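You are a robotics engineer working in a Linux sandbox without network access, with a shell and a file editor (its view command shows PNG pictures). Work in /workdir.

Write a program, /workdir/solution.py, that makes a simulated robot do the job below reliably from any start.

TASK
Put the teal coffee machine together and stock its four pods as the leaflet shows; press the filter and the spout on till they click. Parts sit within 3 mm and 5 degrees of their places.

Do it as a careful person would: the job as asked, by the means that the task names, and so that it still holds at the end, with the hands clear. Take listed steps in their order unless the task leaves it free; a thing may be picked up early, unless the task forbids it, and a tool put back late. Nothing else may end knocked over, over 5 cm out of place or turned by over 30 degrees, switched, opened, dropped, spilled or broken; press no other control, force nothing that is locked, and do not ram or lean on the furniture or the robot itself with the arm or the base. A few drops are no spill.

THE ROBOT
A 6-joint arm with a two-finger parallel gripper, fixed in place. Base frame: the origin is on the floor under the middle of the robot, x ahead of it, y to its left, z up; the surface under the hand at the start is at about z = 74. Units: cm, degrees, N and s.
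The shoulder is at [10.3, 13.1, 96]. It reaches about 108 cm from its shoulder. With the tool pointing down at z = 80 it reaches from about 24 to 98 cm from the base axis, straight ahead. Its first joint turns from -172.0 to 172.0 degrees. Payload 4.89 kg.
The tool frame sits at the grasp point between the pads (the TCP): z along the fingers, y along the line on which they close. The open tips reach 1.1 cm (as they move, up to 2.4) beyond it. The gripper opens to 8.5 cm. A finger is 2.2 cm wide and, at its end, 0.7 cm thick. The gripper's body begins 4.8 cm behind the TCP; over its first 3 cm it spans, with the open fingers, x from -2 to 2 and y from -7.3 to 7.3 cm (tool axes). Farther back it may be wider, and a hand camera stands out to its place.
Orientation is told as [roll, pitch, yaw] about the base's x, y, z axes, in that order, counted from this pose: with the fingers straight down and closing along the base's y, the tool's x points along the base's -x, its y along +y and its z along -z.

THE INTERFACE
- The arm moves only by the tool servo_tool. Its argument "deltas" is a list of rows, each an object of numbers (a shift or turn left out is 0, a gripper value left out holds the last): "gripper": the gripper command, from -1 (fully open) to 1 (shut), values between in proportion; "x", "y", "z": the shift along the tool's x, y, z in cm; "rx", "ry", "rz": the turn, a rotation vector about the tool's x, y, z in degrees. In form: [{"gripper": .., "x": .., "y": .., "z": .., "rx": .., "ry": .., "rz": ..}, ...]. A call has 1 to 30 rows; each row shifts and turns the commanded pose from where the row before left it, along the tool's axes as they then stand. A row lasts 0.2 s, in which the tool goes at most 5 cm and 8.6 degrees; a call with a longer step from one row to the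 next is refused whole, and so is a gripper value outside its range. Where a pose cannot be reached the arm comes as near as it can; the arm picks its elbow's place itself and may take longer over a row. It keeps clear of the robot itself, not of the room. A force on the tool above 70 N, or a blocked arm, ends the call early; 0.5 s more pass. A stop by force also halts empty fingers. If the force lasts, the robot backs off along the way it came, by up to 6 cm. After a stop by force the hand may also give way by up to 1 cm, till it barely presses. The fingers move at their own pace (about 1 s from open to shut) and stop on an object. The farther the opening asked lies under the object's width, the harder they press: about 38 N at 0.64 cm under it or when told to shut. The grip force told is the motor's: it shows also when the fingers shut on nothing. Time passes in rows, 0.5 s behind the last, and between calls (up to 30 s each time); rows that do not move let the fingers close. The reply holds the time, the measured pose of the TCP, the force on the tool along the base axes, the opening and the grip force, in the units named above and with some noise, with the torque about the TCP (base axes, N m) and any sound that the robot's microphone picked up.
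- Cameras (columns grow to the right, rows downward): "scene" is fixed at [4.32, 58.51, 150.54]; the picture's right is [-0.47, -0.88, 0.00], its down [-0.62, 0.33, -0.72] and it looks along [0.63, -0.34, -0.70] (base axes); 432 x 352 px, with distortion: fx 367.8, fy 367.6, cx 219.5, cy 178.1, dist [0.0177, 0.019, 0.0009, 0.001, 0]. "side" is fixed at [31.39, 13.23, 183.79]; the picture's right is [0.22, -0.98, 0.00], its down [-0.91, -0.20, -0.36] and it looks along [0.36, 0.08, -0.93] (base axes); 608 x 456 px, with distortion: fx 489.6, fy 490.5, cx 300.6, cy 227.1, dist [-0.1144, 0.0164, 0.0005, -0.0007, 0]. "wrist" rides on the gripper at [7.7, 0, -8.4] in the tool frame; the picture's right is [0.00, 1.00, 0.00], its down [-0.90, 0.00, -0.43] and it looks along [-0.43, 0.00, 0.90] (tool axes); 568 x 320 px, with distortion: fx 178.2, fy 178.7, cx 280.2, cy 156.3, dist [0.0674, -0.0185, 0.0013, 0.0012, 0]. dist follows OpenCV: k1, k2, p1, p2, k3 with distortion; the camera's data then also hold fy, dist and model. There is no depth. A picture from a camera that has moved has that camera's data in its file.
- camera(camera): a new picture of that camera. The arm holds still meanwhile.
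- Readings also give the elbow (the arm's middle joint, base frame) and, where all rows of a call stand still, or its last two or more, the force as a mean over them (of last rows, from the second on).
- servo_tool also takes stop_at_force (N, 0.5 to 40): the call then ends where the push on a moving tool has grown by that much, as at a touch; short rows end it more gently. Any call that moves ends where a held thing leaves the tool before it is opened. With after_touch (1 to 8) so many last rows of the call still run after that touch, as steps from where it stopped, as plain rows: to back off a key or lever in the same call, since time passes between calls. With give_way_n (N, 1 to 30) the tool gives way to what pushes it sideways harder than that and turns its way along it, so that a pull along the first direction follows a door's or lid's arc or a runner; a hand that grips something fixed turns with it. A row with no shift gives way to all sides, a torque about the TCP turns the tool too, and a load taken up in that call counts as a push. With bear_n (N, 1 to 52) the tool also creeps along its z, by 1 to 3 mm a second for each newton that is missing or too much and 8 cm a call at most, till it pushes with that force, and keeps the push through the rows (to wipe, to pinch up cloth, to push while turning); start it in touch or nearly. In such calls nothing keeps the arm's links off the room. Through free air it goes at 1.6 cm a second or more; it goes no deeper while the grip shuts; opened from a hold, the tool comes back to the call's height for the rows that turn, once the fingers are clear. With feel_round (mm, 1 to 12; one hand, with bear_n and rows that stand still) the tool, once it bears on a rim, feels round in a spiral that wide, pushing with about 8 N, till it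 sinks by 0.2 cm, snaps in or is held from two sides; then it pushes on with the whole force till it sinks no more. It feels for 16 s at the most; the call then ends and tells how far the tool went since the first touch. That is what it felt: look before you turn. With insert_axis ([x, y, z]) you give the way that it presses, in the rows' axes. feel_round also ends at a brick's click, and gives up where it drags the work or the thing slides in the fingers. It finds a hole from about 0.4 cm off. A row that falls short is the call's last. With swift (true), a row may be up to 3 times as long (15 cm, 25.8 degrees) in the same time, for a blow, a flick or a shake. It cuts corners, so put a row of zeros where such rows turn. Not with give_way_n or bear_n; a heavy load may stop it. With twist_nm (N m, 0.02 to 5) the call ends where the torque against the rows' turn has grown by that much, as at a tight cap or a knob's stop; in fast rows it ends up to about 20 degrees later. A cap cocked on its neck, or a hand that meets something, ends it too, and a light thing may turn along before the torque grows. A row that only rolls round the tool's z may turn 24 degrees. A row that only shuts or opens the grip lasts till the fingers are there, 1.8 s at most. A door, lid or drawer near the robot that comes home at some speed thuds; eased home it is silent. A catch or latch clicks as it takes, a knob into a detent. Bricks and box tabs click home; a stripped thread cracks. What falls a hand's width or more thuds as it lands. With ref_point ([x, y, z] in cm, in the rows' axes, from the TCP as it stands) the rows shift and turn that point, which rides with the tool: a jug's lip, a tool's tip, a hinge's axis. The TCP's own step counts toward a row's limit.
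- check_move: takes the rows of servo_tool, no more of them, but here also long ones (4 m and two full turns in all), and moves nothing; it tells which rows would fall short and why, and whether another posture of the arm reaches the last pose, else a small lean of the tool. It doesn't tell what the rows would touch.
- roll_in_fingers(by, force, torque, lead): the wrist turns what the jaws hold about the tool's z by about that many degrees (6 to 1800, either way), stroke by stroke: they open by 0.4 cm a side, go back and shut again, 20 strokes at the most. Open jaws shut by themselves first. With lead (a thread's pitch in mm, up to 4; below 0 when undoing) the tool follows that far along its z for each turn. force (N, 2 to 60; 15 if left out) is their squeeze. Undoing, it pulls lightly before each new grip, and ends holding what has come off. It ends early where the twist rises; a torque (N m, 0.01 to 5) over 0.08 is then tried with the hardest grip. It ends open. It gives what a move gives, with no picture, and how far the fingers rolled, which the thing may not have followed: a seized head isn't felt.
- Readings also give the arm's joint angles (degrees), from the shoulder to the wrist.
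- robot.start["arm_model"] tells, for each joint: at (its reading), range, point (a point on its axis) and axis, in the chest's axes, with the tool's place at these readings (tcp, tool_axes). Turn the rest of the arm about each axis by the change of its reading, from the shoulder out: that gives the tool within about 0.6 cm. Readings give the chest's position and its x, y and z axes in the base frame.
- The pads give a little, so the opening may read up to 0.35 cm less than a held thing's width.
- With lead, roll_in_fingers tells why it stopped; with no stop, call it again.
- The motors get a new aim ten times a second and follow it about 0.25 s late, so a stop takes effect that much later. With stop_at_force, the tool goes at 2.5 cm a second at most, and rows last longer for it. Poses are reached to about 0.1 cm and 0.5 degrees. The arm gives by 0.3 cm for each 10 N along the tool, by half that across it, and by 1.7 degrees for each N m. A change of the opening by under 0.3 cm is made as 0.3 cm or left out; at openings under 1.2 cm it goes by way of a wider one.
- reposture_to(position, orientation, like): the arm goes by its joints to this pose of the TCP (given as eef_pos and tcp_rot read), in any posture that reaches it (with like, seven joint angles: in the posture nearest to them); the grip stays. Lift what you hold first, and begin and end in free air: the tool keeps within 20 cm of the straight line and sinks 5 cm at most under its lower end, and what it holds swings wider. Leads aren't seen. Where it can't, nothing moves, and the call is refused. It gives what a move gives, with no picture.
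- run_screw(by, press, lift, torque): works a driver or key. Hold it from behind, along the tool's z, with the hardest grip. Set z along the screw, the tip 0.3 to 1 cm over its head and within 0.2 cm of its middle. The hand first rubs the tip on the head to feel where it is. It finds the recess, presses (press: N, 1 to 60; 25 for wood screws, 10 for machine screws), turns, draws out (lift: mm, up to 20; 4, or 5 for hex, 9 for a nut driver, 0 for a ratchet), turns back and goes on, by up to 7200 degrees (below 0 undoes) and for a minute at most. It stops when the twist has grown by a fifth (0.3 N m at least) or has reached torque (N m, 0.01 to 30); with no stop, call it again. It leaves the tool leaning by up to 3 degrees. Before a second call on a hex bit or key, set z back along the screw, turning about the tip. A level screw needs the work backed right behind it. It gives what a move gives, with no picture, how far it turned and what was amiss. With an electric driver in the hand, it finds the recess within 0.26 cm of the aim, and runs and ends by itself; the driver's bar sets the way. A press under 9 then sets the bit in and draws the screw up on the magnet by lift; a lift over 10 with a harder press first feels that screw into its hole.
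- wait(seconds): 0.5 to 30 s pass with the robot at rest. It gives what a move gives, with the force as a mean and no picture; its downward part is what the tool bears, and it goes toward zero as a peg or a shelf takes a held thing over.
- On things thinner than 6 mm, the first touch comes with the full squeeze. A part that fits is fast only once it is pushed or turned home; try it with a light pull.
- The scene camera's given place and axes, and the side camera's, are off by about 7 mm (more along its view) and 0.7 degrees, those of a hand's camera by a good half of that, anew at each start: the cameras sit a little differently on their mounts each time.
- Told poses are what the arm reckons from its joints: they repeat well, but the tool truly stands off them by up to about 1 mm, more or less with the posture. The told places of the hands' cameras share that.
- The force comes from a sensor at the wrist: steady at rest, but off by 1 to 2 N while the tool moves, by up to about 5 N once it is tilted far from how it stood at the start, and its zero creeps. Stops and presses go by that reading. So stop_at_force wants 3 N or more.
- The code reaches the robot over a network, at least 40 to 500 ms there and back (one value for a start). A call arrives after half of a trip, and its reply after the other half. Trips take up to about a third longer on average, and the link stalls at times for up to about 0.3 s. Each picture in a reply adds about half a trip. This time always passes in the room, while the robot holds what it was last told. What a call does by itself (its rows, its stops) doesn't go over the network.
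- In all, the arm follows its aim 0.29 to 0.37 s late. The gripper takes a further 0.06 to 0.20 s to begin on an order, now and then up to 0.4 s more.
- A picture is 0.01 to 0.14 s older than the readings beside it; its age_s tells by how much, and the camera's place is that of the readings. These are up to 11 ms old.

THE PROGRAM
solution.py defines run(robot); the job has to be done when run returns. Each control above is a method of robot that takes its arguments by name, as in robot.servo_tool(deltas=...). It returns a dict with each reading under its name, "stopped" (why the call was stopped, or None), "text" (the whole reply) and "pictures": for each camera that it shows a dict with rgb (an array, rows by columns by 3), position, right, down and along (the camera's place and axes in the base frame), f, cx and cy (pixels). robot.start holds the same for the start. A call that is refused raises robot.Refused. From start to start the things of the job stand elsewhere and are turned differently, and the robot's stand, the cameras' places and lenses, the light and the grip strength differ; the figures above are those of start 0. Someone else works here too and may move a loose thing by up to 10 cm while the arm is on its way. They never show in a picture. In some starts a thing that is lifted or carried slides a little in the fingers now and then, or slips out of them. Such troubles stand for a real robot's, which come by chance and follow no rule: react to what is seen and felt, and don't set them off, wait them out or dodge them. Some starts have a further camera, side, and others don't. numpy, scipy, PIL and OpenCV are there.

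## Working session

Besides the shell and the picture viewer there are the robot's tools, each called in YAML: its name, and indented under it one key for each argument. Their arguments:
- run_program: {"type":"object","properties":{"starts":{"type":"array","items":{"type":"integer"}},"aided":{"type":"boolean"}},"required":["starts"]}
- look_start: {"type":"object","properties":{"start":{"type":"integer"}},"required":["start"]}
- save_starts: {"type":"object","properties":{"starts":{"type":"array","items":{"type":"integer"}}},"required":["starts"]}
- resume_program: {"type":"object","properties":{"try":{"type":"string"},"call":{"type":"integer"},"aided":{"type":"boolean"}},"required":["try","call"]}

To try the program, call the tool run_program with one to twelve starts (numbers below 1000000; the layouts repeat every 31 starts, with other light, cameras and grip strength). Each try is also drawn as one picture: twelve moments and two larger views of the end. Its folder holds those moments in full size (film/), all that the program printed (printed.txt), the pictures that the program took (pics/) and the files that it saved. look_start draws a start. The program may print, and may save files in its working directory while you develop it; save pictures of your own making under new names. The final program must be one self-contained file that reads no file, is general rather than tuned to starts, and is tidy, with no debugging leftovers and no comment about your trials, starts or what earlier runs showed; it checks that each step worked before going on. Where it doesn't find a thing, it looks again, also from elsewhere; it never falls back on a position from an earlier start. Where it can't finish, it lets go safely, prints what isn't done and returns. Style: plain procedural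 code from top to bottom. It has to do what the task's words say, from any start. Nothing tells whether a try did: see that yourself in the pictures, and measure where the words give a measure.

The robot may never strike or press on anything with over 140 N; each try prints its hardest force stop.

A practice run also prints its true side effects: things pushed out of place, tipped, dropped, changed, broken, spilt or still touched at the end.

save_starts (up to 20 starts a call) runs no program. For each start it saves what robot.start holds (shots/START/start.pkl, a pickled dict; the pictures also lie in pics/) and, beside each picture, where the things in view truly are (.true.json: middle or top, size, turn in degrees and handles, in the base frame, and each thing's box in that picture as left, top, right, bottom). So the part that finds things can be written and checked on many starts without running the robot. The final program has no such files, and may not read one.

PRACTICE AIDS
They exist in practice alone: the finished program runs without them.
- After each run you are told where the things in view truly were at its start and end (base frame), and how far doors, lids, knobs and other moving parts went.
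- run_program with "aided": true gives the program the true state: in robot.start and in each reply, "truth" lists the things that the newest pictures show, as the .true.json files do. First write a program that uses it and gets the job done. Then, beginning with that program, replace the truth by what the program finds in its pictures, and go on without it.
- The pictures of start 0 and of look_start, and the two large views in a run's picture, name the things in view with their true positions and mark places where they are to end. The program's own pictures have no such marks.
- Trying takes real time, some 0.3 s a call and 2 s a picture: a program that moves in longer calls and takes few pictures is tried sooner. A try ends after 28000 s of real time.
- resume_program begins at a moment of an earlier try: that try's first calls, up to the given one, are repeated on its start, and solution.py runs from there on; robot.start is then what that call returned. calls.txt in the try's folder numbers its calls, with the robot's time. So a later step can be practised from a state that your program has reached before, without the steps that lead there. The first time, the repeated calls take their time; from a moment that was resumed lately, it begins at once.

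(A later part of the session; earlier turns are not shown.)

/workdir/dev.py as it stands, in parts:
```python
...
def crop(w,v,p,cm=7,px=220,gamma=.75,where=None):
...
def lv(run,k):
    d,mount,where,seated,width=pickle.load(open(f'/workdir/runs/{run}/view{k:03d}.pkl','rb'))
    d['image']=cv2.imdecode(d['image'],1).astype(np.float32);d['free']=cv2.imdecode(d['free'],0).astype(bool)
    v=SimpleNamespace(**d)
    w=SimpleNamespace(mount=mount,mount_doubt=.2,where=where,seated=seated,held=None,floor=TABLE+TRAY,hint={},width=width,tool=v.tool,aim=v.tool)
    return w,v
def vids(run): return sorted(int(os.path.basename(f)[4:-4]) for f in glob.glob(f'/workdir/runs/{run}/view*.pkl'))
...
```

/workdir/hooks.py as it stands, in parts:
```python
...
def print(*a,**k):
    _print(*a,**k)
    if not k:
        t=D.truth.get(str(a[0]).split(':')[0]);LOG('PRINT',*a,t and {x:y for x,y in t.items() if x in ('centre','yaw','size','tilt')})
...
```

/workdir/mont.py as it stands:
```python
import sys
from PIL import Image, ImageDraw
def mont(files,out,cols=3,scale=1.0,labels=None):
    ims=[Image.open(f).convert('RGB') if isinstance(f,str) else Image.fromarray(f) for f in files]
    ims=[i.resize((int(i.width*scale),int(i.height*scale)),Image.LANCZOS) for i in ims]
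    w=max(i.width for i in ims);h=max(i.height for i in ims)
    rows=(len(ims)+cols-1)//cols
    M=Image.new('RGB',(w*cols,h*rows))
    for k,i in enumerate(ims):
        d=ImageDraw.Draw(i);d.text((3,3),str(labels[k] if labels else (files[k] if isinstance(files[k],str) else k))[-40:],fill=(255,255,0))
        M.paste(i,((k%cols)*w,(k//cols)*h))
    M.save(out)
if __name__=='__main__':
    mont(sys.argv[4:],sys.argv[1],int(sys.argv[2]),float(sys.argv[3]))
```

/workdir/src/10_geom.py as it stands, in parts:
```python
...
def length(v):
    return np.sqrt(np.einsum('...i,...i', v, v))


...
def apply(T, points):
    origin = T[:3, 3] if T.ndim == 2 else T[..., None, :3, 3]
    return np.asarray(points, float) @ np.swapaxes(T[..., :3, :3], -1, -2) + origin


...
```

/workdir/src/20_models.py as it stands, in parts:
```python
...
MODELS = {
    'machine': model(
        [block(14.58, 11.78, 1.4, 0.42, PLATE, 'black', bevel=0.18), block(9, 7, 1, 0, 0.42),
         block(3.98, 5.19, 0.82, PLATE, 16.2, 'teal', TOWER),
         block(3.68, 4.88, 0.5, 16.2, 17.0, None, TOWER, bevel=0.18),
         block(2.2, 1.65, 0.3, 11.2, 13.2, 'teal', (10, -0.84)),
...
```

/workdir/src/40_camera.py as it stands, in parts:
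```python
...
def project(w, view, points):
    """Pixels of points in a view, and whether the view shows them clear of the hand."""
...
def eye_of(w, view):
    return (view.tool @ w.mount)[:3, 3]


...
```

```bash
cd /workdir && cat src/70_act.py
```

```text
# ---------------------------------------------------------------- handling the parts


def levelled(T):
    """A pose that is nearly upright, made quite upright."""
    return pose(T[:3, 3], swing(T[:3, 2], Z) @ T[:3, :3]) if tilt_of(T) < 3 else T


def confirm(w, name, views):
    """Refit a loose part to the views; False if the newest one doesn't show it there."""
    T = levelled(w.where[name])
    lean = 0.3 if tilt_of(T) < 1 and name != 'spout' else 2.0
    T = refine(w, views, name, T, [0.25, 0.25, 0.15, lean, lean, 2.5])
    score, pixels = likeness(w, views[-1:], name, T)
    if score > 0.3 or pixels < 20:
        w.where[name] = T
    return w.where[name] is T


def study(w, name):
    """Look at a part from its ends and sides, to tell how it leans and which end is which."""
    thing, T = MODELS[name], w.where[name]
    along = unit(T[:3, 1 if name == 'spout' else 2] * [1, 1, 0] + 1e-3)
    views = []
    for bearing in (90, 0, -90, 180):
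        side = unit(turn(Z, bearing) @ along + 0.85 * Z)
        with suppress(OutOfReach):
            views.append(look_at(w, apply(T, thing.centre), 13 + thing.radius, 40, side=side, ignore=[name]))
    w.where[name] = best_fit(w, views, name, T)
    return views


def locate(w, name):
    """Look at a part afresh, and for it if it isn't where it was.  Returns views that show it."""
    thing, views = MODELS[name], []
    if name in w.where:
        w.hint[name] = apply(w.where[name], thing.centre)
        with suppress(OutOfReach):
            views = [look_at(w, w.hint[name], 17 + thing.radius, 72, ignore=[name])]
            review(w, views[0], [name])
        if not (views and confirm(w, name, views)):
            del w.where[name]
    if name not in w.where:
        w.floor = TABLE + min(2 * thing.radius, 15)
        views = search(w, name, w.hint[name])
        w.floor = TABLE + TRAY
        if not views:
            raise Trouble(f'the {name} was not found')
    if name == 'spout' or tilt_of(w.where[name]) > 8:
        views = study(w, name) or views
    w.floor = np.clip(apply(w.where[name], thing.corners)[:, 2].min(), TABLE, TABLE + TRAY)
    return views


def fit_held(w, view, spread):
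    """The held part's pose in the tool's frame as a view shows it, and how well it matches."""
    name, T = w.held.name, view.tool @ w.held.pose
    T = refine(w, [view], name, T, spread, view.tool[:3, :3], apply(inverse(w.held.pose), Z))
    return inverse(view.tool) @ T, likeness(w, [view], name, T)[0]


def check_hold(w, view):
    """Follow the held part if it has slid in the fingers."""
    best, score = fit_held(w, view, [0.03, 0.03, 0.03, 0.2, 0.2, 0.2])
    for shift, swivel in ((0.4, 5), (1.0, 14)):
        slid, better = fit_held(w, view, [shift, 0.03, shift, 0.2, swivel, 0.2])
        if better > score + 0.06:
            best, score = slid, better
    w.held.pose = best
    view.load = {w.held.name: view.tool @ best}


def pick_up(w, name, plan, views):
    """Close the fingers on a part, after a last look at it from just short of the grasp."""
    group, relative = plan.group, inverse(w.where[name]) @ plan.pick
    w.balked.append(plan.pick)
    set_opening(w, group.opening)
    if not travel(w, plan.pick @ pose(-4.5 * Z)):
        raise Trouble(f'there is no way to the {name}')
    if not confirm(w, name, views + [look(w)]):
        raise Trouble(f'the {name} is no longer where it was')
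    goal = w.where[name] @ relative
    for back, stride in ((3.5, 0.5), (0, 0.4)):
        slide(w, goal @ pose(-back * Z), stride, stop_at_force=7, settle=0 if back else 1)
        if length(w.tool[:3, 3] - apply(goal, -back * Z)) > 0.4:
            raise Trouble(f'the fingers met something on their way to the {name}')
    set_opening(w, 0)
    view, skew = look(w), abs(group.skew)
    T = refine(w, [view], name, skewed(goal, -group.skew / 2) @ inverse(plan.grasp),
               [0.12 + skew / 100] * 2 + [0.08, 0.4, 0.4, 0.7 + skew / 2], pivot=apply(plan.grasp, Z))
    if not -0.6 < w.width - group.width < 0.45 + skew / 12:
        set_opening(w, group.opening)
        rise(w, 5)
        del w.where[name]
        raise Trouble(f'the fingers did not close on the {name}')
    del w.where[name], w.balked[-1]
    w.held = SimpleNamespace(name=name, width=w.width, pose=inverse(w.tool) @ T)
    w.floor = TABLE + TRAY
    rise(w, 3)


def rise(w, height):
    """Lift the hand by about that much, by the way with the most room."""
    ways = [way_up(w.aim, direction)[:int(height / 0.6) + 1] for direction in (Z, -w.aim[:3, 2])]
    tools = max(ways, key=lambda way: len(way) * clearance(w, way, w.width, load_points(w)).clip(-1, 1).mean()
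                + len(way) + (way is ways[0]))
    servo(w, tools[1:] if len(tools) > 1 else tools)


def let_go(w):
    """Open the fingers a little and draw them clear."""
    name, width = w.held.name, w.held.width
    T, w.held = w.tool @ w.held.pose, None
    set_opening(w, width + 1.0)
    w.where[name], w.aim = T, w.tool
    rise(w, 5)


def tool_over(w, target, height):
    """The tool's pose that holds the part so high above a target."""
    return shifted(target @ inverse(w.held.pose), height * Z)


def height_over(w, target):
    return (w.tool @ w.held.pose)[2, 3] - target[2, 3]


def set_down(w, spots):
    """Put the held part on one of these spots of the table, as upright as the grasp allows."""
    name, release = w.held.name, min(w.held.width + 1, WIDEST)
    poses, sites = landings(name)[0], (pose(spots + TRAY * Z)[:, None] @ spins(12)).reshape(-1, 4, 4)
    for _ in range(3):
        costs = landing_costs(name, inverse(w.held.pose)[None], release)[0]
        good = np.argsort(costs)[:12]
        targets = sites @ poses[good, None]
        tools = tool_over(w, targets, 0)
        cost = (costs[good, None] + posture_cost(tools) + angle_between(tools, w.tool) / 120
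                + np.arange(len(sites)) // 12 * 0.3)
        cost = crowding(w, name, [tools, shifted(tools, 3 * Z), tools @ pose(-4 * Z)], release, cost)
        target = targets.reshape(-1, 4, 4)[cost.argmin()]
        if np.isinf(cost.min()) or not travel(w, tool_over(w, target, 2)):
            break
        before = w.held.pose
        check_hold(w, look(w))
        if angle_between(before, w.held.pose) < 5:
            slide(w, tool_over(w, target, -0.9), 0.12, stop_at_force=4)
            return let_go(w)
    raise Trouble(f'the {name} could not be set down')


def follow_machine(w, views):
    """Refit the machine to the views; if the newest shows it gone, find it and return False."""
    T = refine(w, views, 'machine', w.where['machine'], [0.15, 0.15, 0.08, 0.1, 0.1, 0.4])
    score, pixels = likeness(w, views[-1:], 'machine', T)
    if score > 0.25 or pixels < 100:
        note_place(w, 'machine', T)
        return True
    if not search(w, 'machine', T[:3, 3]):
        raise Trouble('the machine was not found')
    return False


def hover(w, name, place):
    """Bring the held part just over its place, and check on part and machine there."""
    for _ in range(3):
        seat = w.where['machine'] @ place
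        if not travel(w, tool_over(w, seat, STEPS[name].depth + 1.5), feeling=10):
            raise Trouble(f'there is no way to the place of the {name}')
        view = look(w)
        check_hold(w, view)
        if follow_machine(w, [view]):
            if clearance(w, tool_over(w, w.where['machine'] @ place, 0)[None], w.width)[0] < 0:
                raise Trouble(f'the {name} no longer sits in the fingers as planned')
            return
    raise Trouble('the machine does not stay in its place')


def ease_off(w):
    """Back away from a push until the hand barely presses."""
    if length(np.array(w.reply['force'])) > 6:
        servo(w, [shifted(w.aim, 0.025 * np.array(w.reply['force']))])
        w.aim = w.tool


def lower_in(w, step, seat):
    """Lower the held part till it touches, work it in if need be, and tell whether it is home."""
    def home(within=0.22):
        ease_off(w)
        return w.clicked if step.click else height_over(w, seat) < within

    w.clicked = False
    slide(w, tool_over(w, seat, step.depth + 0.7), 0.3)
    for height, stride in ((step.depth - 0.8, 0.1), (1.5, 0.35), (-0.5, 0.1)):
        if height < height_over(w, seat):
            if not slide(w, tool_over(w, seat, height), stride, stop_at_force=5, settle=0):
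                break
    if not home(0.1):
        check_hold(w, look(w))
        deeper = shifted(w.aim, -min(height_over(w, seat) + 1.0, 2.6) * Z)
        slide(w, deeper, 0.1, stop_at_force=28 if step.click else 12, settle=1)
    if not home():
        servo(w, [w.aim] * 3, bear_n=32 if step.click else 10, feel_round=4,
              insert_axis=(-w.tool[2, :3]).tolist())
    return home()


def put_in(w, name, place):
    """Seat the held part in its place on the machine."""
    try:
        for _ in range(3):
            hover(w, name, place)
            if lower_in(w, STEPS[name], w.where['machine'] @ place):
                return let_go(w)
            rise(w, STEPS[name].depth + 2 - height_over(w, w.where['machine'] @ place))
        raise Trouble(f'the {name} does not go in')
    except Trouble:
        seat = w.where['machine'] @ place
        if not w.held and length((w.hint[name] - seat[:3, 3])[:2]) < 3:
            w.where[name] = seat    # it slipped right over its place, so look there first
        raise


def sits_right(w, name, place):
    """Whether pictures from two sides show the part in its place; if not, note where it is."""
    seat = w.where['machine'] @ place
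    views = [look(w)]
    top = apply(seat, MODELS[name].corners[:, 2].max() * Z)
    views.append(look_at(w, top, 20, 75 if STEPS[name].depth > 3 else 55, views, ignore=[name]))
    follow_machine(w, views)
    seat = w.where['machine'] @ place
    w.where[name] = refine(w, views, name, seat, [0.25, 0.25, 0.25, 3, 3, 3])
    off = step_between(seat, w.where[name])
    seated, pixels = likeness(w, views, name, refine(w, views, name, seat, [0.04, 0.04, 0.06, 0.3, 0.3, 0.5]))
    free = likeness(w, views, name, w.where[name])[0]
    astray = free > seated + 0.06 and (length(off[:3]) > 0.35 or length(off[3:5]) > 4.5)
    return not astray and (seated > 0.12 or pixels < 60)


def move_aside(w, name):
    """Make room round a part by setting its nearest loose neighbour down elsewhere."""
    def gap(other):
        return length(apply(w.where[other], MODELS[other].centre) - middle) - MODELS[other].radius

    middle = apply(w.where[name], MODELS[name].centre)
    other = min((part for part in STEPS if part in w.where and part not in [name, *w.seated]), key=gap, default=None)
    if other and gap(other) < MODELS[name].radius + 8:
        views = locate(w, other)
        plan = plan_move(w, other, direct=False)
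        if plan:
            spots = bare_spots(w, other, shun=middle)
            pick_up(w, other, plan, views)
            set_down(w, spots)


def install(w, name):
    """One go at a part: to its place if a single grasp allows it, else to a stopover."""
    views = locate(w, name)
    plan = plan_move(w, name, direct=True)
    if plan is None or plan.cost > 9 and tilt_of(w.where[name]) > 15:
        plan = plan_move(w, name, direct=False) or plan
    if plan is None:
        move_aside(w, name)
        raise Trouble(f'no grasp on the {name} can be reached')
    spots = bare_spots(w, name) if plan.place is None else None
    pick_up(w, name, plan, views)
    if plan.place is None:
        return set_down(w, spots)
    put_in(w, name, plan.place)
    if not sits_right(w, name, plan.place):
        raise Trouble(f'the {name} does not sit right')
    w.seated[name] = plan.place
    note_place(w, 'machine', w.where['machine'])


def assemble(w):
    """Install the parts in the leaflet's order, starting a part afresh after any trouble."""
    for name in [name for name in STEPS if name not in w.seated]:
        troubled = False
        for _ in range(8):
            try:
                if troubled:
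                    rise(w, 5)
                    follow_machine(w, look_round(w, apply(w.where['machine'], 4 * Z), 34, [80]))
                if w.held:
                    set_down(w, bare_spots(w, w.held.name))
                troubled = False
                install(w, name)
            except (Trouble, w.robot.Refused) as trouble:
                print(f'{name}: {trouble}; trying again')
                troubled = True
            if name in w.seated:
                break
        else:
            raise Trouble(f'the {name} could not be put in')


def run(robot):
    w = SimpleNamespace(robot=robot, held=None, where={}, seated={}, hint={}, balked=[], clicked=False,
                        floor=TABLE + 27, mount_doubt=0.5)
    note_reply(w, robot.start)
    w.aim = w.tool
    picture = robot.start['pictures']['wrist']
    axes = Rotation.from_matrix(np.transpose([picture[key] for key in ('right', 'down', 'along')]))
    w.mount = inverse(w.tool) @ pose(picture['position'], axes.as_matrix())
    try:
        survey(w)
        assemble(w)
    except (Trouble, robot.Refused) as trouble:
        print(f'Giving up: {trouble}')
    with suppress(Trouble, robot.Refused):
        if w.held:
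            slide(w, shifted(w.aim, (TABLE - w.aim[2, 3]) * Z), 0.3, stop_at_force=4)
            let_go(w)
        rise(w, 12)
    missing = [name for name in STEPS if name not in w.seated]
    print('Not done: ' + ', '.join(missing) if missing else 'The machine is put together and stocked.')
```

```bash
cd /workdir && cat hooks.py build.py ed.py dev.py vw.py lg.py summ.py; ls runs runs/* | head -80
```

```text
# ---- dev hooks
import os,sys,time,pickle,traceback
np.set_printoptions(suppress=True,linewidth=220,precision=2)
NAMES={'teal coffee machine':'machine','drip tray':'drip tray','red float':'float','cup grid':'cup grid','grey pod box':'pod box','grey box lid':'box lid','frother jug':'jug','frother whisk':'whisk','round frother lid':'round lid','clear water tank':'tank','black tank lid':'tank lid','brew unit':'brew unit','teal machine hood':'hood','gold coffee pod':'gold pod','purple coffee pod':'purple pod','green coffee pod':'green pod'}
D=SimpleNamespace(f=None,calls=0,pics=0,truth={},w=None,t0=time.time(),cpu=0,depth=0)
def LOG(*a):
    if D.f is None: D.f=open('log.txt','w')
    print(f'[{D.calls}]',*a,file=D.f,flush=True)
class Spy:
    def __init__(s,r): s.r=r;s.start=r.start;s.Refused=r.Refused
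    def __getattr__(s,k):
        f=getattr(s.r,k)
        def g(**a):
            D.calls+=1;r=f(**a)
            if r.get('truth'):
                t=r['truth'];t=t['things'] if isinstance(t,dict) else t
                D.truth={NAMES.get(x['name'],x['name']):x for x in t}
            o={x:y for x,y in a.items() if x!='deltas'}
            if k!='camera':
                txt=[l for l in r['text'].split('\n') if not l.split(':')[0].strip() in ('clock','eef_pos','tcp_rot','force','moment','gripper_width','finger_force','joint angles','elbow','chest position','chest axes','mean force',"joints allow a turn about the tool's z of")]
                txt=[l.replace('the force on the tool changed by as much as was asked','FORCE').split('; the commanded')[0] for l in txt]
                h=''
                if D.w and D.w.held:
                    T=pose(r['eef_pos'],Rotation.from_euler('xyz',r['tcp_rot'],degrees=True).as_matrix()@DOWNWARD)@D.w.held.pose
                    h=apply(inverse(D.w.where['machine']@STEPS[D.w.held.name].place),T[:3,3])
                if 'heard' in r['text'] and not D.depth: D.depth=1;LOG('KEYS',list(r))
                if r['stopped'] or 'bear_n' in o or txt: LOG('   ',len(a.get('deltas',[])),*[f'{x[:7]}={y}' for x,y in o.items() if x!='insert_axis'],'F',r['force'],'M',r['moment'],'w',r['gripper_width'],'at',h,'|',' '.join(txt)[:400])
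            return r
        return g
def terr(name,T):
    t=D.truth.get(name)
    if not t or tilt_of(T)>20: return ''
    c=apply(T,MODELS[name].centre)
    y=(np.degrees(np.arctan2(T[1,0],T[0,0]))-t['yaw']+90)%180-90
    return f"err {c-t['centre']}"+(f' yaw {y:.1f}' if MODELS[name].turns<3 else '')
_look=look
def look(w):
    v=_look(w);v.id=D.calls;D.w=w
    d=dict(vars(v));d['image']=cv2.imencode('.png',v.image.clip(0,255).round().astype(np.uint8))[1];d['free']=cv2.imencode('.png',v.free.astype(np.uint8))[1]
    d['truth']=D.truth
    pickle.dump((d,w.mount,dict(w.where),dict(w.seated),w.width),open(f'view{v.id:03d}.pkl','wb'));return v
def wrap(n,after=None,before=None):
    f=globals()[n]
    def g(*a,**k):
        s=before(*a,**k) if before else None
        r=f(*a,**k)
        if after: after(r,s,*a,**k)
        return r
    globals()[n]=g
def snap(w,name):
    d={k:v for k,v in vars(w).items() if k not in ('robot','reply')};d['held']=w.held and vars(w.held)
    pickle.dump(d,open(f'state{D.calls:03d}.pkl','wb'));LOG('=====',name,'clock',w.reply['clock'],'real',round(time.time()-D.t0))
wrap('install',before=snap)
wrap('survey',lambda r,s,w:LOG('survey',{n:terr(n,T) for n,T in list(w.where.items())[:3]}))
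wrap('search',lambda r,s,w,n,*a,**k:LOG('  search ->',n,bool(r),w.where.get(n,np.eye(4))[:3,3],'tilt',tilt_of(w.where.get(n,np.eye(4))).round(),r and np.round(likeness(w,r,n,w.where[n]),2)),lambda w,n,near,**k:LOG('  search',n,near,k))
wrap('confirm',lambda r,s,w,n,v:LOG('  confirm',r,np.round(likeness(w,v[-1:],n,w.where[n]),2),'moved',w.where[n][:3,3]-s[:3,3],'z',w.where[n][2,3].round(2),terr(n,w.where[n])),lambda w,n,v:w.where[n])
wrap('study',lambda r,s,w,n:LOG('  study',np.round(likeness(w,r,n,w.where[n]),2),'dark',round(markings(w,r,n,w.where[n]),2),'up',w.where[n][2,:],'turned',angle_between(s,w.where[n]).round()),lambda w,n:w.where[n])
wrap('plan_move',lambda p,s,w,n,**k:LOG('  plan',k,p and f'cost {p.cost:.1f} width {p.group.width} skew {p.group.skew} tcp {p.grasp[:3,3]} pick tilt {180-tilt_of(p.pick):.0f} put tilt {p.place is not None and round(180-tilt_of(p.place@p.grasp))} cpu {time.process_time()-s:.1f}'),lambda *a,**k:time.process_time())
wrap('pick_up',lambda r,s,w,n,p,v:LOG('  picked w',w.width,'held-plan',step_between(np.eye(4),w.held.pose@p.grasp),terr(n,w.tool@w.held.pose)))
wrap('check_hold',lambda r,s,w,v:LOG('  hold',step_between(np.eye(4),w.held.pose@inverse(s)),np.round(likeness(w,[v],w.held.name,v.tool@w.held.pose),2),'w',w.width,terr(w.held.name,w.tool@w.held.pose)),lambda w,v:w.held.pose)
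wrap('follow_machine',lambda r,s,w,v:LOG('  machine',r,step_between(s,w.where['machine']),np.round(likeness(w,v[-1:],'machine',w.where['machine']),2),terr('machine',w.where['machine'])),lambda w,v:w.where['machine'])
def _lg(w):
    e=step_between(w.where['machine']@STEPS[w.held.name].place,w.tool@w.held.pose);LOG('  let go at',e[:3],'tilt',tilt_of(w.tool@w.held.pose).round(1),'F',w.reply['force'])
wrap('let_go',before=_lg)
def _sr(r,s,w,n,place):
    t,m=D.truth.get(n),D.truth.get('machine');e=''
    if t: e=apply(inverse(w.where['machine']@STEPS[n].place),t['centre'])-MODELS[n].centre
    LOG('  sits',r,'seen',step_between(w.where['machine']@place,w.where[n]),'TRUE off seat',e)
wrap('sits_right',_sr)
_run=run;_survey=survey;_print=print
def print(*a,**k):
    _print(*a,**k)
    if not k:
        t=D.truth.get(str(a[0]).split(':')[0]);LOG('PRINT',*a,t and {x:y for x,y in t.items() if x in ('centre','yaw','size','tilt')})
def run(robot):
    global survey,note_reply
    if os.path.exists('/workdir/subset.txt'):
        sets=[l.strip().split(',') for l in open('/workdir/subset.txt') if l.strip()]
        keep=sets[int(os.getcwd().split('start')[-1])//31%len(sets)]
        _sv=survey
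        def survey(w):
            _sv(w)
            for n in list(STEPS):
                if n not in keep: del STEPS[n]
    if os.path.exists('/workdir/resume.pkl'):
        d=pickle.load(open('/workdir/resume.pkl','rb'))
        def survey(w): vars(w).update(d);w.held=d['held'] and SimpleNamespace(**d['held'])
        robot.start['pictures']={'wrist':dict(position=[0,0,0],right=X,down=Y,along=Z)}
    try: _run(Spy(robot))
    except Exception: LOG(traceback.format_exc());_print('CRASH')
    LOG('END',D.w and list(D.w.seated),'real',round(time.time()-D.t0),'cpu',round(time.process_time()))
import glob,sys
def source(): return ''.join(open(f).read() for f in sorted(glob.glob('/workdir/src/*.py')))
if __name__=='__main__':
    s=source()
    for extra in sys.argv[1:]: s+='\n\n'+open(extra).read()
    open('/workdir/solution.py','w').write(s);print(len(s.splitlines()),'lines')
def ed(name,*pairs):
    import glob
    p=glob.glob(f'/workdir/src/{name}*.py')[0];s=open(p).read()
    for a,b in zip(pairs[::2],pairs[1::2]):
        assert s.count(a)==1,(name,s.count(a),a[:80])
        s=s.replace(a,b)
    open(p,'w').write(s)
def fn(name,func,new):
    import glob,re
    p=glob.glob(f'/workdir/src/{name}*.py')[0];s=open(p).read()
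    m=re.search(r'(@lru_cache\(None\)\n)?^def '+func+r'\(.*?(?=\n\n\n|\n*\Z)',s,re.S|re.M);assert m,func
    s=s[:m.start()]+new.strip('\n')+s[m.end():]
    open(p,'w').write(s.replace('\n\n\n\n\n\n','\n\n\n'))
import pickle,sys,time,glob,json,os
sys.path.insert(0,'/workdir')
from build import source
exec(compile(source(),'prog','exec'))
from mont import mont
import util
NAMES={'teal coffee machine':'machine','drip tray':'drip tray','red float':'float','cup grid':'cup grid','grey pod box':'pod box','grey box lid':'box lid','frother jug':'jug','frother whisk':'whisk','round frother lid':'round lid','clear water tank':'tank','black tank lid':'tank lid','brew unit':'brew unit','teal machine hood':'hood','gold coffee pod':'gold pod','purple coffee pod':'purple pod','green coffee pod':'green pod'}
def true_where(s):
    return {NAMES[k]:pose([*t['centre'][:2],t['foot_top_z'][0]],turn(Z,t['yaw'])) for k,t in util.truth(s%31).items()}
def load_views(path):
    mount,log=pickle.load(open(path,'rb'))
    w=SimpleNamespace(mount=mount,mount_doubt=.5,where={},held=None,floor=TABLE+TRAY,seated={},hint={})
    V=[]
    for p,w.tool,w.width in log: V.append(view_from(w,p))
    w.aim=w.tool
    return w,V
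def rgb(v,mask=True):
    im=v.image.clip(0,255).astype(np.uint8).copy()
    if mask:
        c,_=cv2.findContours(v.free.astype(np.uint8),cv2.RETR_LIST,cv2.CHAIN_APPROX_NONE);cv2.drawContours(im,c,-1,(0,255,0),1)
    return im
def shot_view(s,c):
    p=util.load_pic(f'/workdir/shots/{s}/pics/000_{c}')
    T=pose(p['position'],Rotation.from_matrix(np.array([p['right'],p['down'],p['along']]).T).as_matrix())
    w=SimpleNamespace(mount=np.eye(4),tool=T,width=8.5,mount_doubt=.5,where={},held=None,floor=TABLE+TRAY,seated={},hint={})
    if c=='wrist':
        w.mount=pose([7.68,0,-8.46],np.array([[0,1,0],[-.9028,0,-.4301],[-.4301,0,.9028]]).T);w.tool=T@inverse(w.mount)
        return w,view_from(w,p)
    w.mount=pose([0,0,100]);w.tool=T@inverse(w.mount)
    return w,view_from(w,p)
SHOTS=sorted(int(os.path.basename(d)) for d in glob.glob('/workdir/shots/*'))
def draw(w,v,where,im=None,scale=1,col=(255,255,0)):
    im=cv2.resize(rgb(v,False),None,fx=scale,fy=scale,interpolation=cv2.INTER_CUBIC) if im is None else im
    for n,T in where.items():
        p=edge_profiles(w,v,n,T,1)
        if p is None: continue
        for u in (project(w,v,p.points)[0]+.5)*scale-.5: cv2.circle(im,tuple(int(q*16) for q in u),9,col,-1,cv2.LINE_AA,4)
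    return im
def yaw_of(T): return np.degrees(np.arctan2(T[1,0],T[0,0]))
np.set_printoptions(suppress=True,linewidth=220,precision=2)
def crop(w,v,p,cm=7,px=220,gamma=.75,where=None):
    u=project(w,v,np.array([p]))[0][0];size=cm*v.lens[0,0]/apply(inverse(v.tool@w.mount),p)[2];k=px/2/size
    A=np.array([[k,0,px/2-k*u[0]],[0,k,px/2-k*u[1]]],float)
    im=cv2.warpAffine((255*(v.image.clip(0,255)/255)**gamma).astype(np.uint8),A,(px,px),flags=cv2.INTER_CUBIC)
    for n,T in (where or {}).items():
        e=edge_profiles(w,v,n,T,1)
        if e:
            for q in project(w,v,e.points)[0]@A[:,:2].T+A[:,2]: cv2.circle(im,tuple(int(a*16) for a in q),10,(255,255,0),-1,cv2.LINE_AA,4)
    return im
def lv(run,k):
    d,mount,where,seated,width=pickle.load(open(f'/workdir/runs/{run}/view{k:03d}.pkl','rb'))
    d['image']=cv2.imdecode(d['image'],1).astype(np.float32);d['free']=cv2.imdecode(d['free'],0).astype(bool)
    v=SimpleNamespace(**d)
    w=SimpleNamespace(mount=mount,mount_doubt=.2,where=where,seated=seated,held=None,floor=TABLE+TRAY,hint={},width=width,tool=v.tool,aim=v.tool)
    return w,v
def vids(run): return sorted(int(os.path.basename(f)[4:-4]) for f in glob.glob(f'/workdir/runs/{run}/view*.pkl'))
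def lstate(run,k):
    w=SimpleNamespace(**pickle.load(open(f'/workdir/runs/{run}/state{k:03d}.pkl','rb')))
    if w.held: w.held=SimpleNamespace(**w.held)
    return w
exec(open('/workdir/dev.py').read())
# usage: vw.py run name cm id id ...  (overlay = state after the last id)
run,name,cm=sys.argv[1:4];ids=list(map(int,sys.argv[4:]))
allv=vids(run)
if len(ids)==2 and ids[1]-ids[0]>3: ids=[i for i in allv if ids[0]<=i<=ids[1]]
nxt=[i for i in allv if i>ids[-1]];w=lv(run,nxt[0] if nxt else ids[-1])[0]
if name not in w.where: w=lv(run,ids[-1])[0]
ims=[]
for i in ids:
    _,v=lv(run,i);T=v.load.get(name,w.where.get(name))
    ims.append(crop(w,v,apply(T,MODELS[name].centre),float(cm),300,.7,{name:T}))
mont(ims,'v/a.png',min(4,len(ims)),labels=[str(i) for i in ids])
import sys,re
run,a,b=sys.argv[1],int(sys.argv[2]),int(sys.argv[3])
for l in open(f'/workdir/runs/{run}/log.txt'):
    m=re.match(r'\[(\d+)\]',l)
    if m and a<=int(m[1])<=b and 'KEYS' not in l:
        l=re.sub(r' M \[.*?\]','',l.strip());l=re.sub(r'\s+',' ',l).replace('[ ','[').replace(' ]',']').replace("{'direct': True}",'D').replace("{'direct': False}",'S').replace('stopped in ','').replace('; trying again','')
        l=re.sub(r"'size': \[.*?\], ",'',l)
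        if len(sys.argv)<5 or re.search(sys.argv[4],l): print(l[:190])
import re,sys,glob,numpy as np
run=sys.argv[1]
num=lambda s:[float(x) for x in re.findall(r'-?\d+\.?\d*(?:e-?\d+)?',s)]
for f in sorted(glob.glob(f'/workdir/runs/{run}_*/log.txt')):
    L=open(f).read().splitlines();part='';out=[]
    for l in L:
        c=l.split(']')[0]+']'
        if '=====' in l: part=l.split('=====')[1].split('clock')[0].strip()
        elif '  hold' in l:
            e=num(l.split('[')[2])
            if np.linalg.norm(e[:3])>.3 or np.linalg.norm(e[3:])>2.5: out.append(f'{c}{part}: slid {np.round(e,1)[[0,2,4]]} '+l.split('] [')[-1])
            elif 'err' in l and np.linalg.norm(num(l.split('err')[1])[:3])>.3: out.append(f'{c}{part}: hold err '+l.split('] [')[-1])
        elif 'stop_at=12' in l or 'feel_ro' in l or ('stop_at=28' in l and 'snap' not in l): out.append(f'{c}{part}: '+re.sub(r' M \[.*?\] w \S+','',l.split(']',1)[1].strip())[:110])
        elif 'sits' in l:
            t=num(l.split('seat')[1])
            if 'False' in l or (t and np.linalg.norm(t)>.25): out.append(f'{c}{part}: '+l.split(']',1)[1].strip())
        elif 'machine False' in l or 'Traceback' in l or 'Error' in l or 'END' in l and 0: out.append(f'{c}{part}: '+l.split(']',1)[1].strip()[:100])
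        elif 'search ->' in l: out.append(c+l.split(']',1)[1].strip()[:100])
        elif 'heard' in l and 'snap' not in l and 'KEYS' not in l: out.append(f'{c}{part}: '+l.split('|')[1][:100])
    print('##',f.split('/')[-2],L[-1].split(']')[-1]);print('\n'.join(out[:int(sys.argv[2]) if len(sys.argv)>2 else 14]))
runs:
003_start0
005_start3
005_start30
006_start0
007_start0
007_start6
008_start0
008_start6
009_start0
009_start1
009_start10
009_start11
009_start2
009_start3
009_start4
009_start5
009_start6
009_start7
009_start8
009_start9
010_start24
011_start117
011_start148
011_start24
011_start55
011_start86
012_start310
012_start311
012_start312
012_start313
012_start314
012_start315
012_start316
012_start317
012_start318
012_start319
012_start320
012_start321
013_start0
014_start311
014_start312
014_start313
014_start317
015_start313
015_start314
015_start317
015_start318
015_start319
015_start320
015_start322
015_start323
015_start324
015_start325
015_start326
015_start327

runs/003_start0:
calls.txt
film
film.png
pics
printed.txt
solution.py

runs/005_start3:
calls.txt
film
film.png
pics
printed.txt
solution.py
tourlog.pkl

runs/005_start30:
calls.txt
film
film.png
pics
printed.txt
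```

```bash
cd /workdir && cat e27.py; cat e28.py | head -60; python3 lg.py 015_start324 440 760 | head -120
```

```text
src=open('/workdir/e26.py').read().split("if __name__")[0];exec(src)
def cost(names,data):
    E=[];S=[]
    for name in names:
      for w,V,dz in data[name]:
        t=V[1].truth[name];z=74.4 if t['centre'][2]-ZC[name]>74.2 else 74
        T=refine(w,V[:2],name,levelled(w.where[name]),[.1,.1,.15,.2,.2,1])
        E.append((T[:3,3]-[*t['centre'][:2],z+dz])@V[1].tool[:3,:3]*[1,1,-1]);S.append(likeness(w,V[:2],name,T)[0])
        T=refine(w,V[2:],name,T,[.12,.12,.08,.4,.4,.7]);E.append((T[:3,3]-[*V[2].truth[name]['centre'][:2],z+dz])@V[2].tool[:3,:3]*[1,1,-1]);S.append(likeness(w,V[2:],name,T)[0])
    E=np.array(E).clip(-.4,.4);return 1.2*np.sqrt((E**2).sum(1).mean())-np.mean(S),f'like {np.mean(S):.3f} bias {E.mean(0)} sd {E.std(0)}'
ZC={n:m.centre[2] for n,m in MODELS.items()}
PODS=['green pod','purple pod','gold pod']
def setpods(r,taper,bevel,top,fr,fh):
    for n in PODS: c=n.split()[0];MODELS[n]=model([post(r,fh,top,c,taper=taper,bevel=bevel),post(fr,0,fh,c)],turns=ROUND)
def S(n,f): return lambda **k:MODELS.__setitem__(n,f(**k))
JOBS={
'drip tray':(['drip tray'],S('drip tray',lambda hx,hy,r,wall,foot,fz,fi:vessel(block(hx,hy,r,0,2.2,'grey',wall=wall,foot=foot),lines=[outline(hx-fi,hy-fi,.2,fz)])),dict(hx=2.9,hy=3.8,r=.45,wall=.28,foot=.15,fz=.35,fi=.28)),
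'jug':(['jug'],S('jug',lambda r,h,wall,foot:model([post(r,0,h,'steel',wall=wall,foot=foot)],turns=ROUND)),dict(r=2.9,h=7.5,wall=.28,foot=.1)),
'pod box':(['pod box'],S('pod box',lambda hx,hy,r,wall,foot:vessel(block(hx,hy,r,0,8,'grey',wall=wall,foot=foot))),dict(hx=2.8,hy=4.,r=.45,wall=.25,foot=.1)),
'pods':(PODS,setpods,dict(r=1.5,taper=.3,bevel=.42,top=2.78,fr=1.85,fh=.17)),
'whisk':(['whisk'],S('whisk',lambda r,h,b,r1,h1,r2,b2:model([post(r,0,h,'steel',bevel=b),post(r1,h,h1,'white'),post(r2,h1,6.2,'white',bevel=b2)],turns=ROUND)),dict(r=1.9,h=.65,b=.15,r1=.76,h1=1.7,r2=.65,b2=.2)),
'round lid':(['round lid'],S('round lid',lambda r,z0,z1,rk,bk:model([post(r,z0,z1,'black'),post(rk,z1,2.4,'black',bevel=bk),post(2.55,0,z0,foot=.2)],turns=ROUND)),dict(r=2.9,z0=.6,z1=.9,rk=.89,bk=.2)),
'tank':(['tank'],S('tank',lambda hx,hy,r,wall,foot:vessel(block(hx,hy,r,0,14,'clear',wall=wall,foot=foot))),dict(hx=2.9,hy=4.7,r=.5,wall=.15,foot=.05)),
}
for job in sys.argv[1:]:
    names,setm,p=JOBS[job];data={n:collect(n) for n in names};print(job,sum(map(len,data.values())),'now',cost(names,data)[1],flush=True)
    setm(**p);best,txt=cost(names,data)
    for step in (.08,.05,.03):
        for k in p:
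            for sgn in (1,-1):
                moved=False
                for _ in range(3):
                    q={**p,k:round(p[k]+sgn*step,3)}
                    if q[k]<0.01: break
                    setm(**q);c,t=cost(names,data)
                    if c<best-.002: best,txt,p,moved=c,t,q,True
                    else: break
                if moved: break
    setm(**p);print('   ',p,txt,flush=True)
exec(open('/workdir/dev.py').read())
ims=[]
def add(run,ids,name,T=None,cm=8,gamma=.8):
    for i in ids:
        w,v=lv(run,i);P=T if T is not None else w.where[name]
        ims.append(crop(w,v,apply(P,MODELS[name].centre),cm,240,gamma,{name:P} if len(ims)%2 else None))
        sk=MODELS[name].skin;px,sh=skin_in(w,v,name,P);c=sample(v.image,px[None,sh])[0] if sh.any() else np.zeros((1,3),np.float32)
        e=edge_profiles(w,v,name,P,3)
        print(run,i,name,np.round(likeness(w,[v],name,P),2),'edges',e and np.average(e.ridge[:,5:8].max(1),weights=e.weight).round(2),'rgb',np.median(c,0),'hsv',np.percentile(cv2.cvtColor(c[None].clip(0,255)/255,cv2.COLOR_RGB2HSV)[0],[20,50,80],axis=0).T.round(2).tolist())
print([i for i in vids('015_start319') if 76<i<92 or 138<i<154],[i for i in vids('015_start327') if 312<i<330])
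T=lv('015_start319',78)[0].where['pod box']
add('015_start319',[i for i in vids('015_start319') if 76<i<90][:6],'pod box',T)
add('015_start319',[i for i in vids('015_start319') if 139<i<160][:6],'pod box',pose([48.9,44.1,74.4],turn(Z,-43)))
w=lv('015_start327',322)[0]
add('015_start327',[320,320,322,322],'brew unit',w.where['machine']@STEPS['brew unit'].place,8,.5)
w=lv('015_start327',214)[0]
add('015_start327',[214,214],'tank',w.where['tank'],10)
mont(ims,'v/a.png',6)
[509] search -> spout True [75.62 50.9 76.34] tilt 169.0 [0.69 95.99]
[509] study [0. 0.] dark 0.0 up [-0.01 -0.19 -0.98 76.34] turned 0.0
[509] plan D None
[509] plan S None
[509] PRINT spout: no grasp on the spout can be reached None
[512] machine True [-0.03 0.02 0.02 -0.01 -0.02 -0.] [0.67 1552.71] err [-0.05 -0.01 -0.02] yaw 0.5
[512] ===== spout clock 1287.8 real 1333
[512] search spout [75.75 50.8 75.51] {}
[594] search -> spout True [58.6 36.29 77.15] tilt 179.0 [0.39 961.49]
[602] study [0.4 1344.27] dark 0.45 up [-0.03 -0. -1. 77.17] turned 3.0
[602] plan D None
[602] plan S cost 18.5 width 7.6 skew 0 tcp [-0.53 0. 0.82] pick tilt 43 put tilt False cpu 0.6
[609] confirm True [0.33 390.55] moved [-0.01 0.02 -0.01] z 77.16
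[611] 10 stop_at=7 F [2.3, 0.0, 1.6] w 8.5 at | row 8: FORCE
[611] PRINT spout: the fingers met something on their way to the spout None
[614] machine True [-0.01 -0.01 -0.02 0. 0.02 -0.01] [0.66 1564.54] err [-0.06 -0.02 -0.04] yaw 0.4
[614] ===== spout clock 1571.1 real 1575
[616] confirm True [0.4 345.39] moved [-0.03 -0.08 -0.13] z 77.03
[625] study [0.4 1356.] dark 0.39 up [-0.02 -0. -1. 77.17] turned 2.0
[625] plan D None
[625] plan S cost 19.4 width 7.6 skew 0 tcp [-0.87 0. 0.78] pick tilt 51 put tilt False cpu 0.5
[632] confirm True [0.59 407.35] moved [-0.01 -0. -0.01] z 77.16
[634] 10 stop_at=7 F [2.8, -0.7, 1.6] w 8.5 at | row 8: FORCE
[634] PRINT spout: the fingers met something on their way to the spout None
[637] machine True [0.03 -0.03 -0.02 -0.03 -0.01 0.02] [0.67 1692.29] err [-0.06 -0.05 -0.06] yaw 0.5
[637] ===== spout clock 1630.8 real 1623
[639] confirm True [0.72 296.78] moved [-0.02 0.05 -0.09] z 77.07
[647] study [0.42 1359.4] dark 0.42 up [-0.02 -0. -1. 77.15] turned 1.0
[647] plan D None
[647] plan S cost 19.5 width 7.6 skew 0 tcp [0.04 0. 0.74] pick tilt 21 put tilt False cpu 0.5
[654] confirm True [0.46 409.44] moved [0.01 0. 0.01] z 77.16
[656] 10 stop_at=7 F [0.1, 0.0, 1.6] w 8.5 at | row 10: FORCE
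[656] PRINT spout: the fingers met something on their way to the spout None
[659] machine True [-0.03 -0.02 0.02 -0.01 0. 0.] [0.66 1735.67] err [-0.09 -0.05 -0.04] yaw 0.5
[659] ===== spout clock 1683.8 real 1665
[661] confirm True [0.39 348.65] moved [-0.02 -0.01 -0.12] z 77.04
[670] study [0.41 1355.41] dark 0.4 up [-0.02 -0. -1. 77.16] turned 2.0
[670] plan D None
[670] plan S cost 19.9 width 7.6 skew 0 tcp [0.39 0. 0.74] pick tilt 16 put tilt False cpu 0.5
[677] confirm True [0.35 319.84] moved [0. 0.01 -0.01] z 77.15
[679] 10 stop_at=7 F [0.9, 0.4, 1.6] w 8.5 at | row 10: FORCE
[679] PRINT spout: the fingers met something on their way to the spout None
[682] machine True [0.08 0.03 0.03 0.01 0.01 -0.04] [0.61 1648.34] err [-0.01 -0.08 -0.01] yaw 0.4
[682] ===== spout clock 1742.4 real 1710
[684] confirm True [0.59 297.36] moved [-0.01 0.01 -0.08] z 77.07
[692] study [0.41 1359.72] dark 0.4 up [-0.02 -0. -1. 77.17] turned 1.0
[692] plan D None
[692] plan S cost 20.0 width 7.6 skew 0 tcp [-0.21 0. 0.64] pick tilt 29 put tilt False cpu 0.5
[699] confirm True [0.32 484.21] moved [-0.01 -0.01 -0.01] z 77.16
[701] 10 stop_at=7 F [1.4, -0.4, 1.8] w 8.5 at | row 9: FORCE
[701] PRINT spout: the fingers met something on their way to the spout None
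[704] machine True [-0.04 0.02 -0.03 0. 0. 0.01] [0.63 1682.3] err [-0.03 -0.04 -0.04] yaw 0.5
[704] ===== spout clock 1794.3 real 1753
[706] confirm True [0.6 299.99] moved [-0. -0.01 -0.1] z 77.07
[714] study [0.4 1361.13] dark 0.43 up [-0.02 -0. -1. 77.16] turned 1.0
[714] plan D None
[714] plan S cost 21.4 width 7.6 skew 0 tcp [-1.38 0. 0.94] pick tilt 6 put tilt False cpu 0.5
[721] confirm True [0.64 410.84] moved [0.01 0.01 -0.01] z 77.15
[723] 10 stop_at=7 F [-0.1, -0.5, 2.1] w 8.5 at | row 10: FORCE
[723] PRINT spout: the fingers met something on their way to the spout None
[726] machine True [-0.03 0.01 -0.02 0.01 0. -0.01] [0.67 1736.43] err [-0.05 -0.01 -0.05] yaw 0.4
[726] ===== spout clock 1848.3 real 1797
[728] confirm True [0.43 299.61] moved [-0.03 -0.03 -0.1] z 77.05
[737] study [0.41 1356.87] dark 0.41 up [-0.02 -0. -1. 77.16] turned 2.0
[737] plan D None
[737] plan S cost 21.5 width 7.6 skew 0 tcp [-0.74 0. 0.61] pick tilt 44 put tilt False cpu 0.5
[744] confirm True [0.35 386.13] moved [0. 0.01 0.] z 77.16
[746] 10 stop_at=7 F [2.5, -1.0, 2.3] w 8.5 at | row 9: FORCE
[746] PRINT spout: the fingers met something on their way to the spout None
[746] PRINT Giving up: the spout could not be put in None
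[747] PRINT Not done: spout, red pod, green pod, purple pod, gold pod None
[747] END ['drip tray', 'jug', 'pod box', 'float', 'whisk', 'cup grid', 'round lid', 'box lid', 'tank', 'filter', 'tank lid', 'brew unit', 'hood'] real 1848 cpu 218
```

```bash
cd /workdir && export OMP_NUM_THREADS=1 && cat > /tmp/a.py <<'E'
exec(open('/workdir/dev.py').read())
run='015_start324'
ids=[i for i in vids(run) if 594<i<=611 or 700<i<724]
print(ids)
w=lv(run,609)[0];T=w.where['spout']
ims=[]
for i in ids[:12]:
    _,v=lv(run,i);ims.append(crop(w,v,apply(T,MODELS['spout'].centre),8,330,.7,{'spout':T} if len(ims)%2==0 else None))
mont(ims,'v/a.png',4,labels=[str(i) for i in ids[:12]])
E
python3 /tmp/a.py
```

```text
[596, 598, 600, 602, 604, 606, 609, 704, 706, 708, 710, 712, 714, 716, 718, 721]
```

View /workdir/v/a.png

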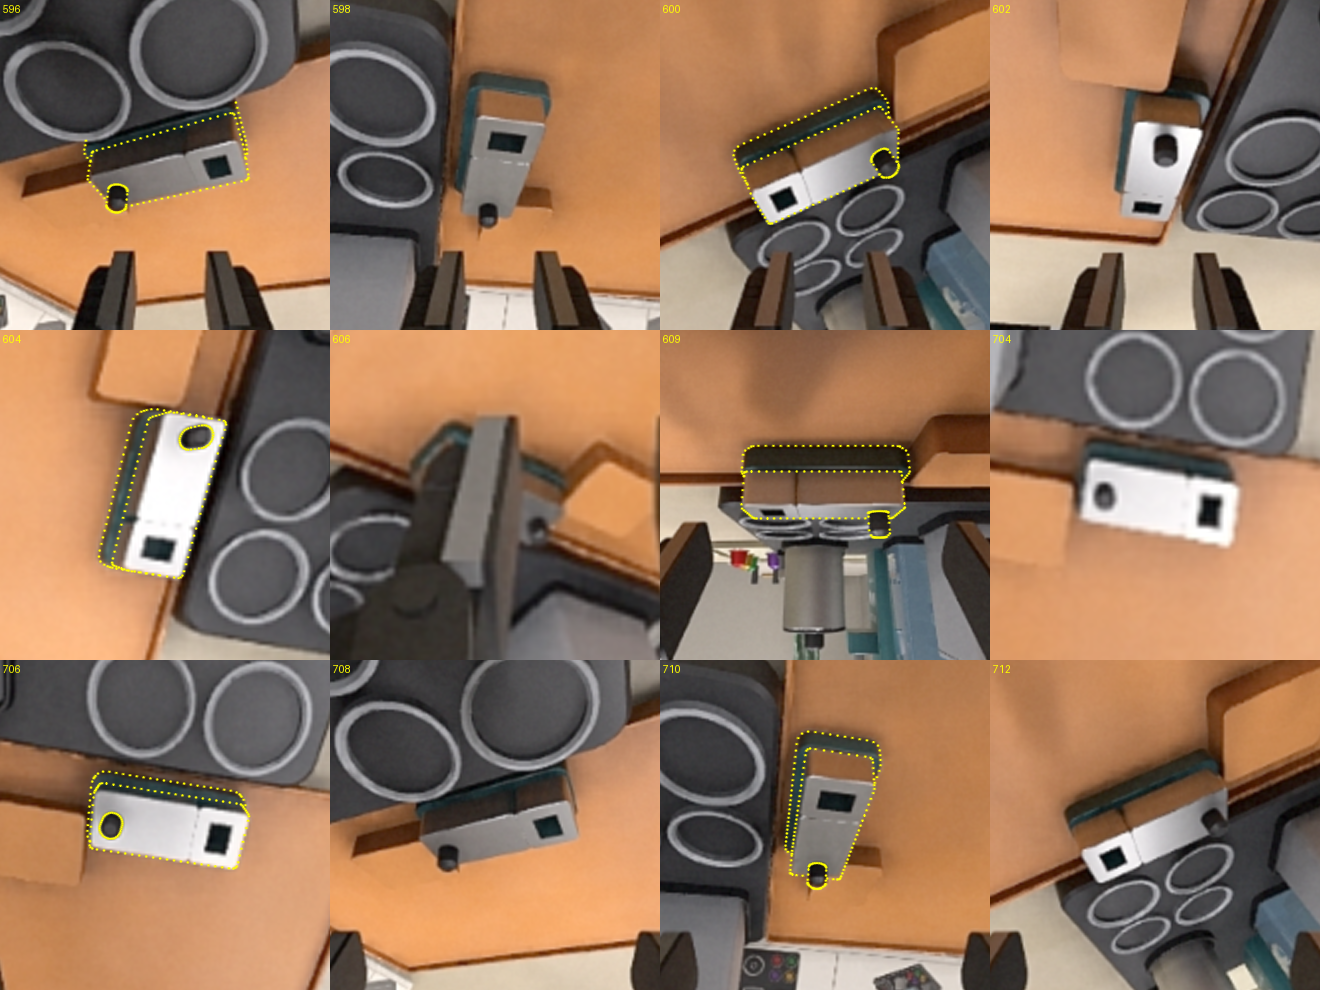

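```bash
cd /workdir && export OMP_NUM_THREADS=1 && grep -n "green pod clock" -A14 runs/015_start319/log.txt | cut -c1-200 | head -40; cat > /tmp/a.py <<'E'
exec(open('/workdir/dev.py').read())
ims=[];lab=[]
for run in ('015_start319','015_start320','015_start322'):
    n=0
    for i in vids(run):
        w,v=lv(run,i)
        for name in ('green pod','red pod'):
            T=v.load.get(name,w.where.get(name))
            if T is None: continue
            d=length(eye_of(w,v)-T[:3,3])
            if d<17 and n<6 and project(w,v,T[None,:3,3])[1][0]:
                ims.append(crop(w,v,apply(T,MODELS[name].centre),3,260,.8,None));lab.append(f'{run[-3:]} {i} {d:.0f}');n+=1
mont(ims,'v/a.png',6,labels=lab)
E
python3 /tmp/a.py
```

```text
232:[587] ===== green pod clock 1627.1 real 1618
233-[589]   confirm True [  0.73 171.76] moved [-0.03  0.02 -0.02] z 73.95 err [ 0.    0.07 -0.06]
234-[589]   plan {'direct': True} cost 3.1 width 2.7 skew 0 tcp [ 0.   -0.26  3.67] pick tilt 23 put tilt 23 cpu 0.4
235-[592]   confirm True [  0.42 183.53] moved [ 0.02  0.01 -0.02] z 73.93 err [ 0.03  0.08 -0.08]
236-[597]   picked w 2.67 held-plan [ 0.01  0.04  0.03 -0.11 -0.02 -0.13] err [-0.05  0.07 -0.07]
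237-[601]   hold [-0.25 -0.    0.3   0.   -0.16 -0.  ] [  0.45 156.67] w 2.67 err [ 0.17 -0.24 -0.31]
238-[601]   machine True [ 0.03  0.03 -0.01 -0.   -0.02  0.08] [   0.59 1594.37] err [ 0.05 -0.03  0.  ] yaw -0.4
239-[603]     16 stop_at=5 F [1.1, 2.4, 0.6] M [-0.3, 0.13, -0.08] w 2.67 at [-0.11 -0.    0.23] | stopped in row 13: FORCE
240-[604]   hold [ 0.01 -0.01  0.    0.01  0.02 -0.  ] [  0.34 159.58] w 2.67 err [ 0.15 -0.21 -0.3 ]
241-[605]     14 stop_at=12 F [2.8, 0.6, 1.4] M [-0.4, 0.1, -0.11] w 2.67 at [ 0.05 -0.05  0.07] | stopped in row 9: FORCE
242-[605]   let go at [ 0.05 -0.05  0.07] tilt 0.7 F [2.8, 0.6, 1.4]
243-[610]   machine True [-0.03 -0.04  0.02 -0.04 -0.05  0.08] [   0.66 1399.21] err [ 0.   -0.03  0.02] yaw -0.3
244-[610]   sits True seen [-0.07 -0.11  0.1   0.47  0.83  0.07] TRUE off seat [-0.21  0.1   0.3 ]
245-[610] ===== purple pod clock 1695.4 real 1684
246-[612]   confirm True [  0.78 172.48] moved [-0.01  0.01 -0.02] z 74.35 err [ 0.04 -0.01 -0.06]
```

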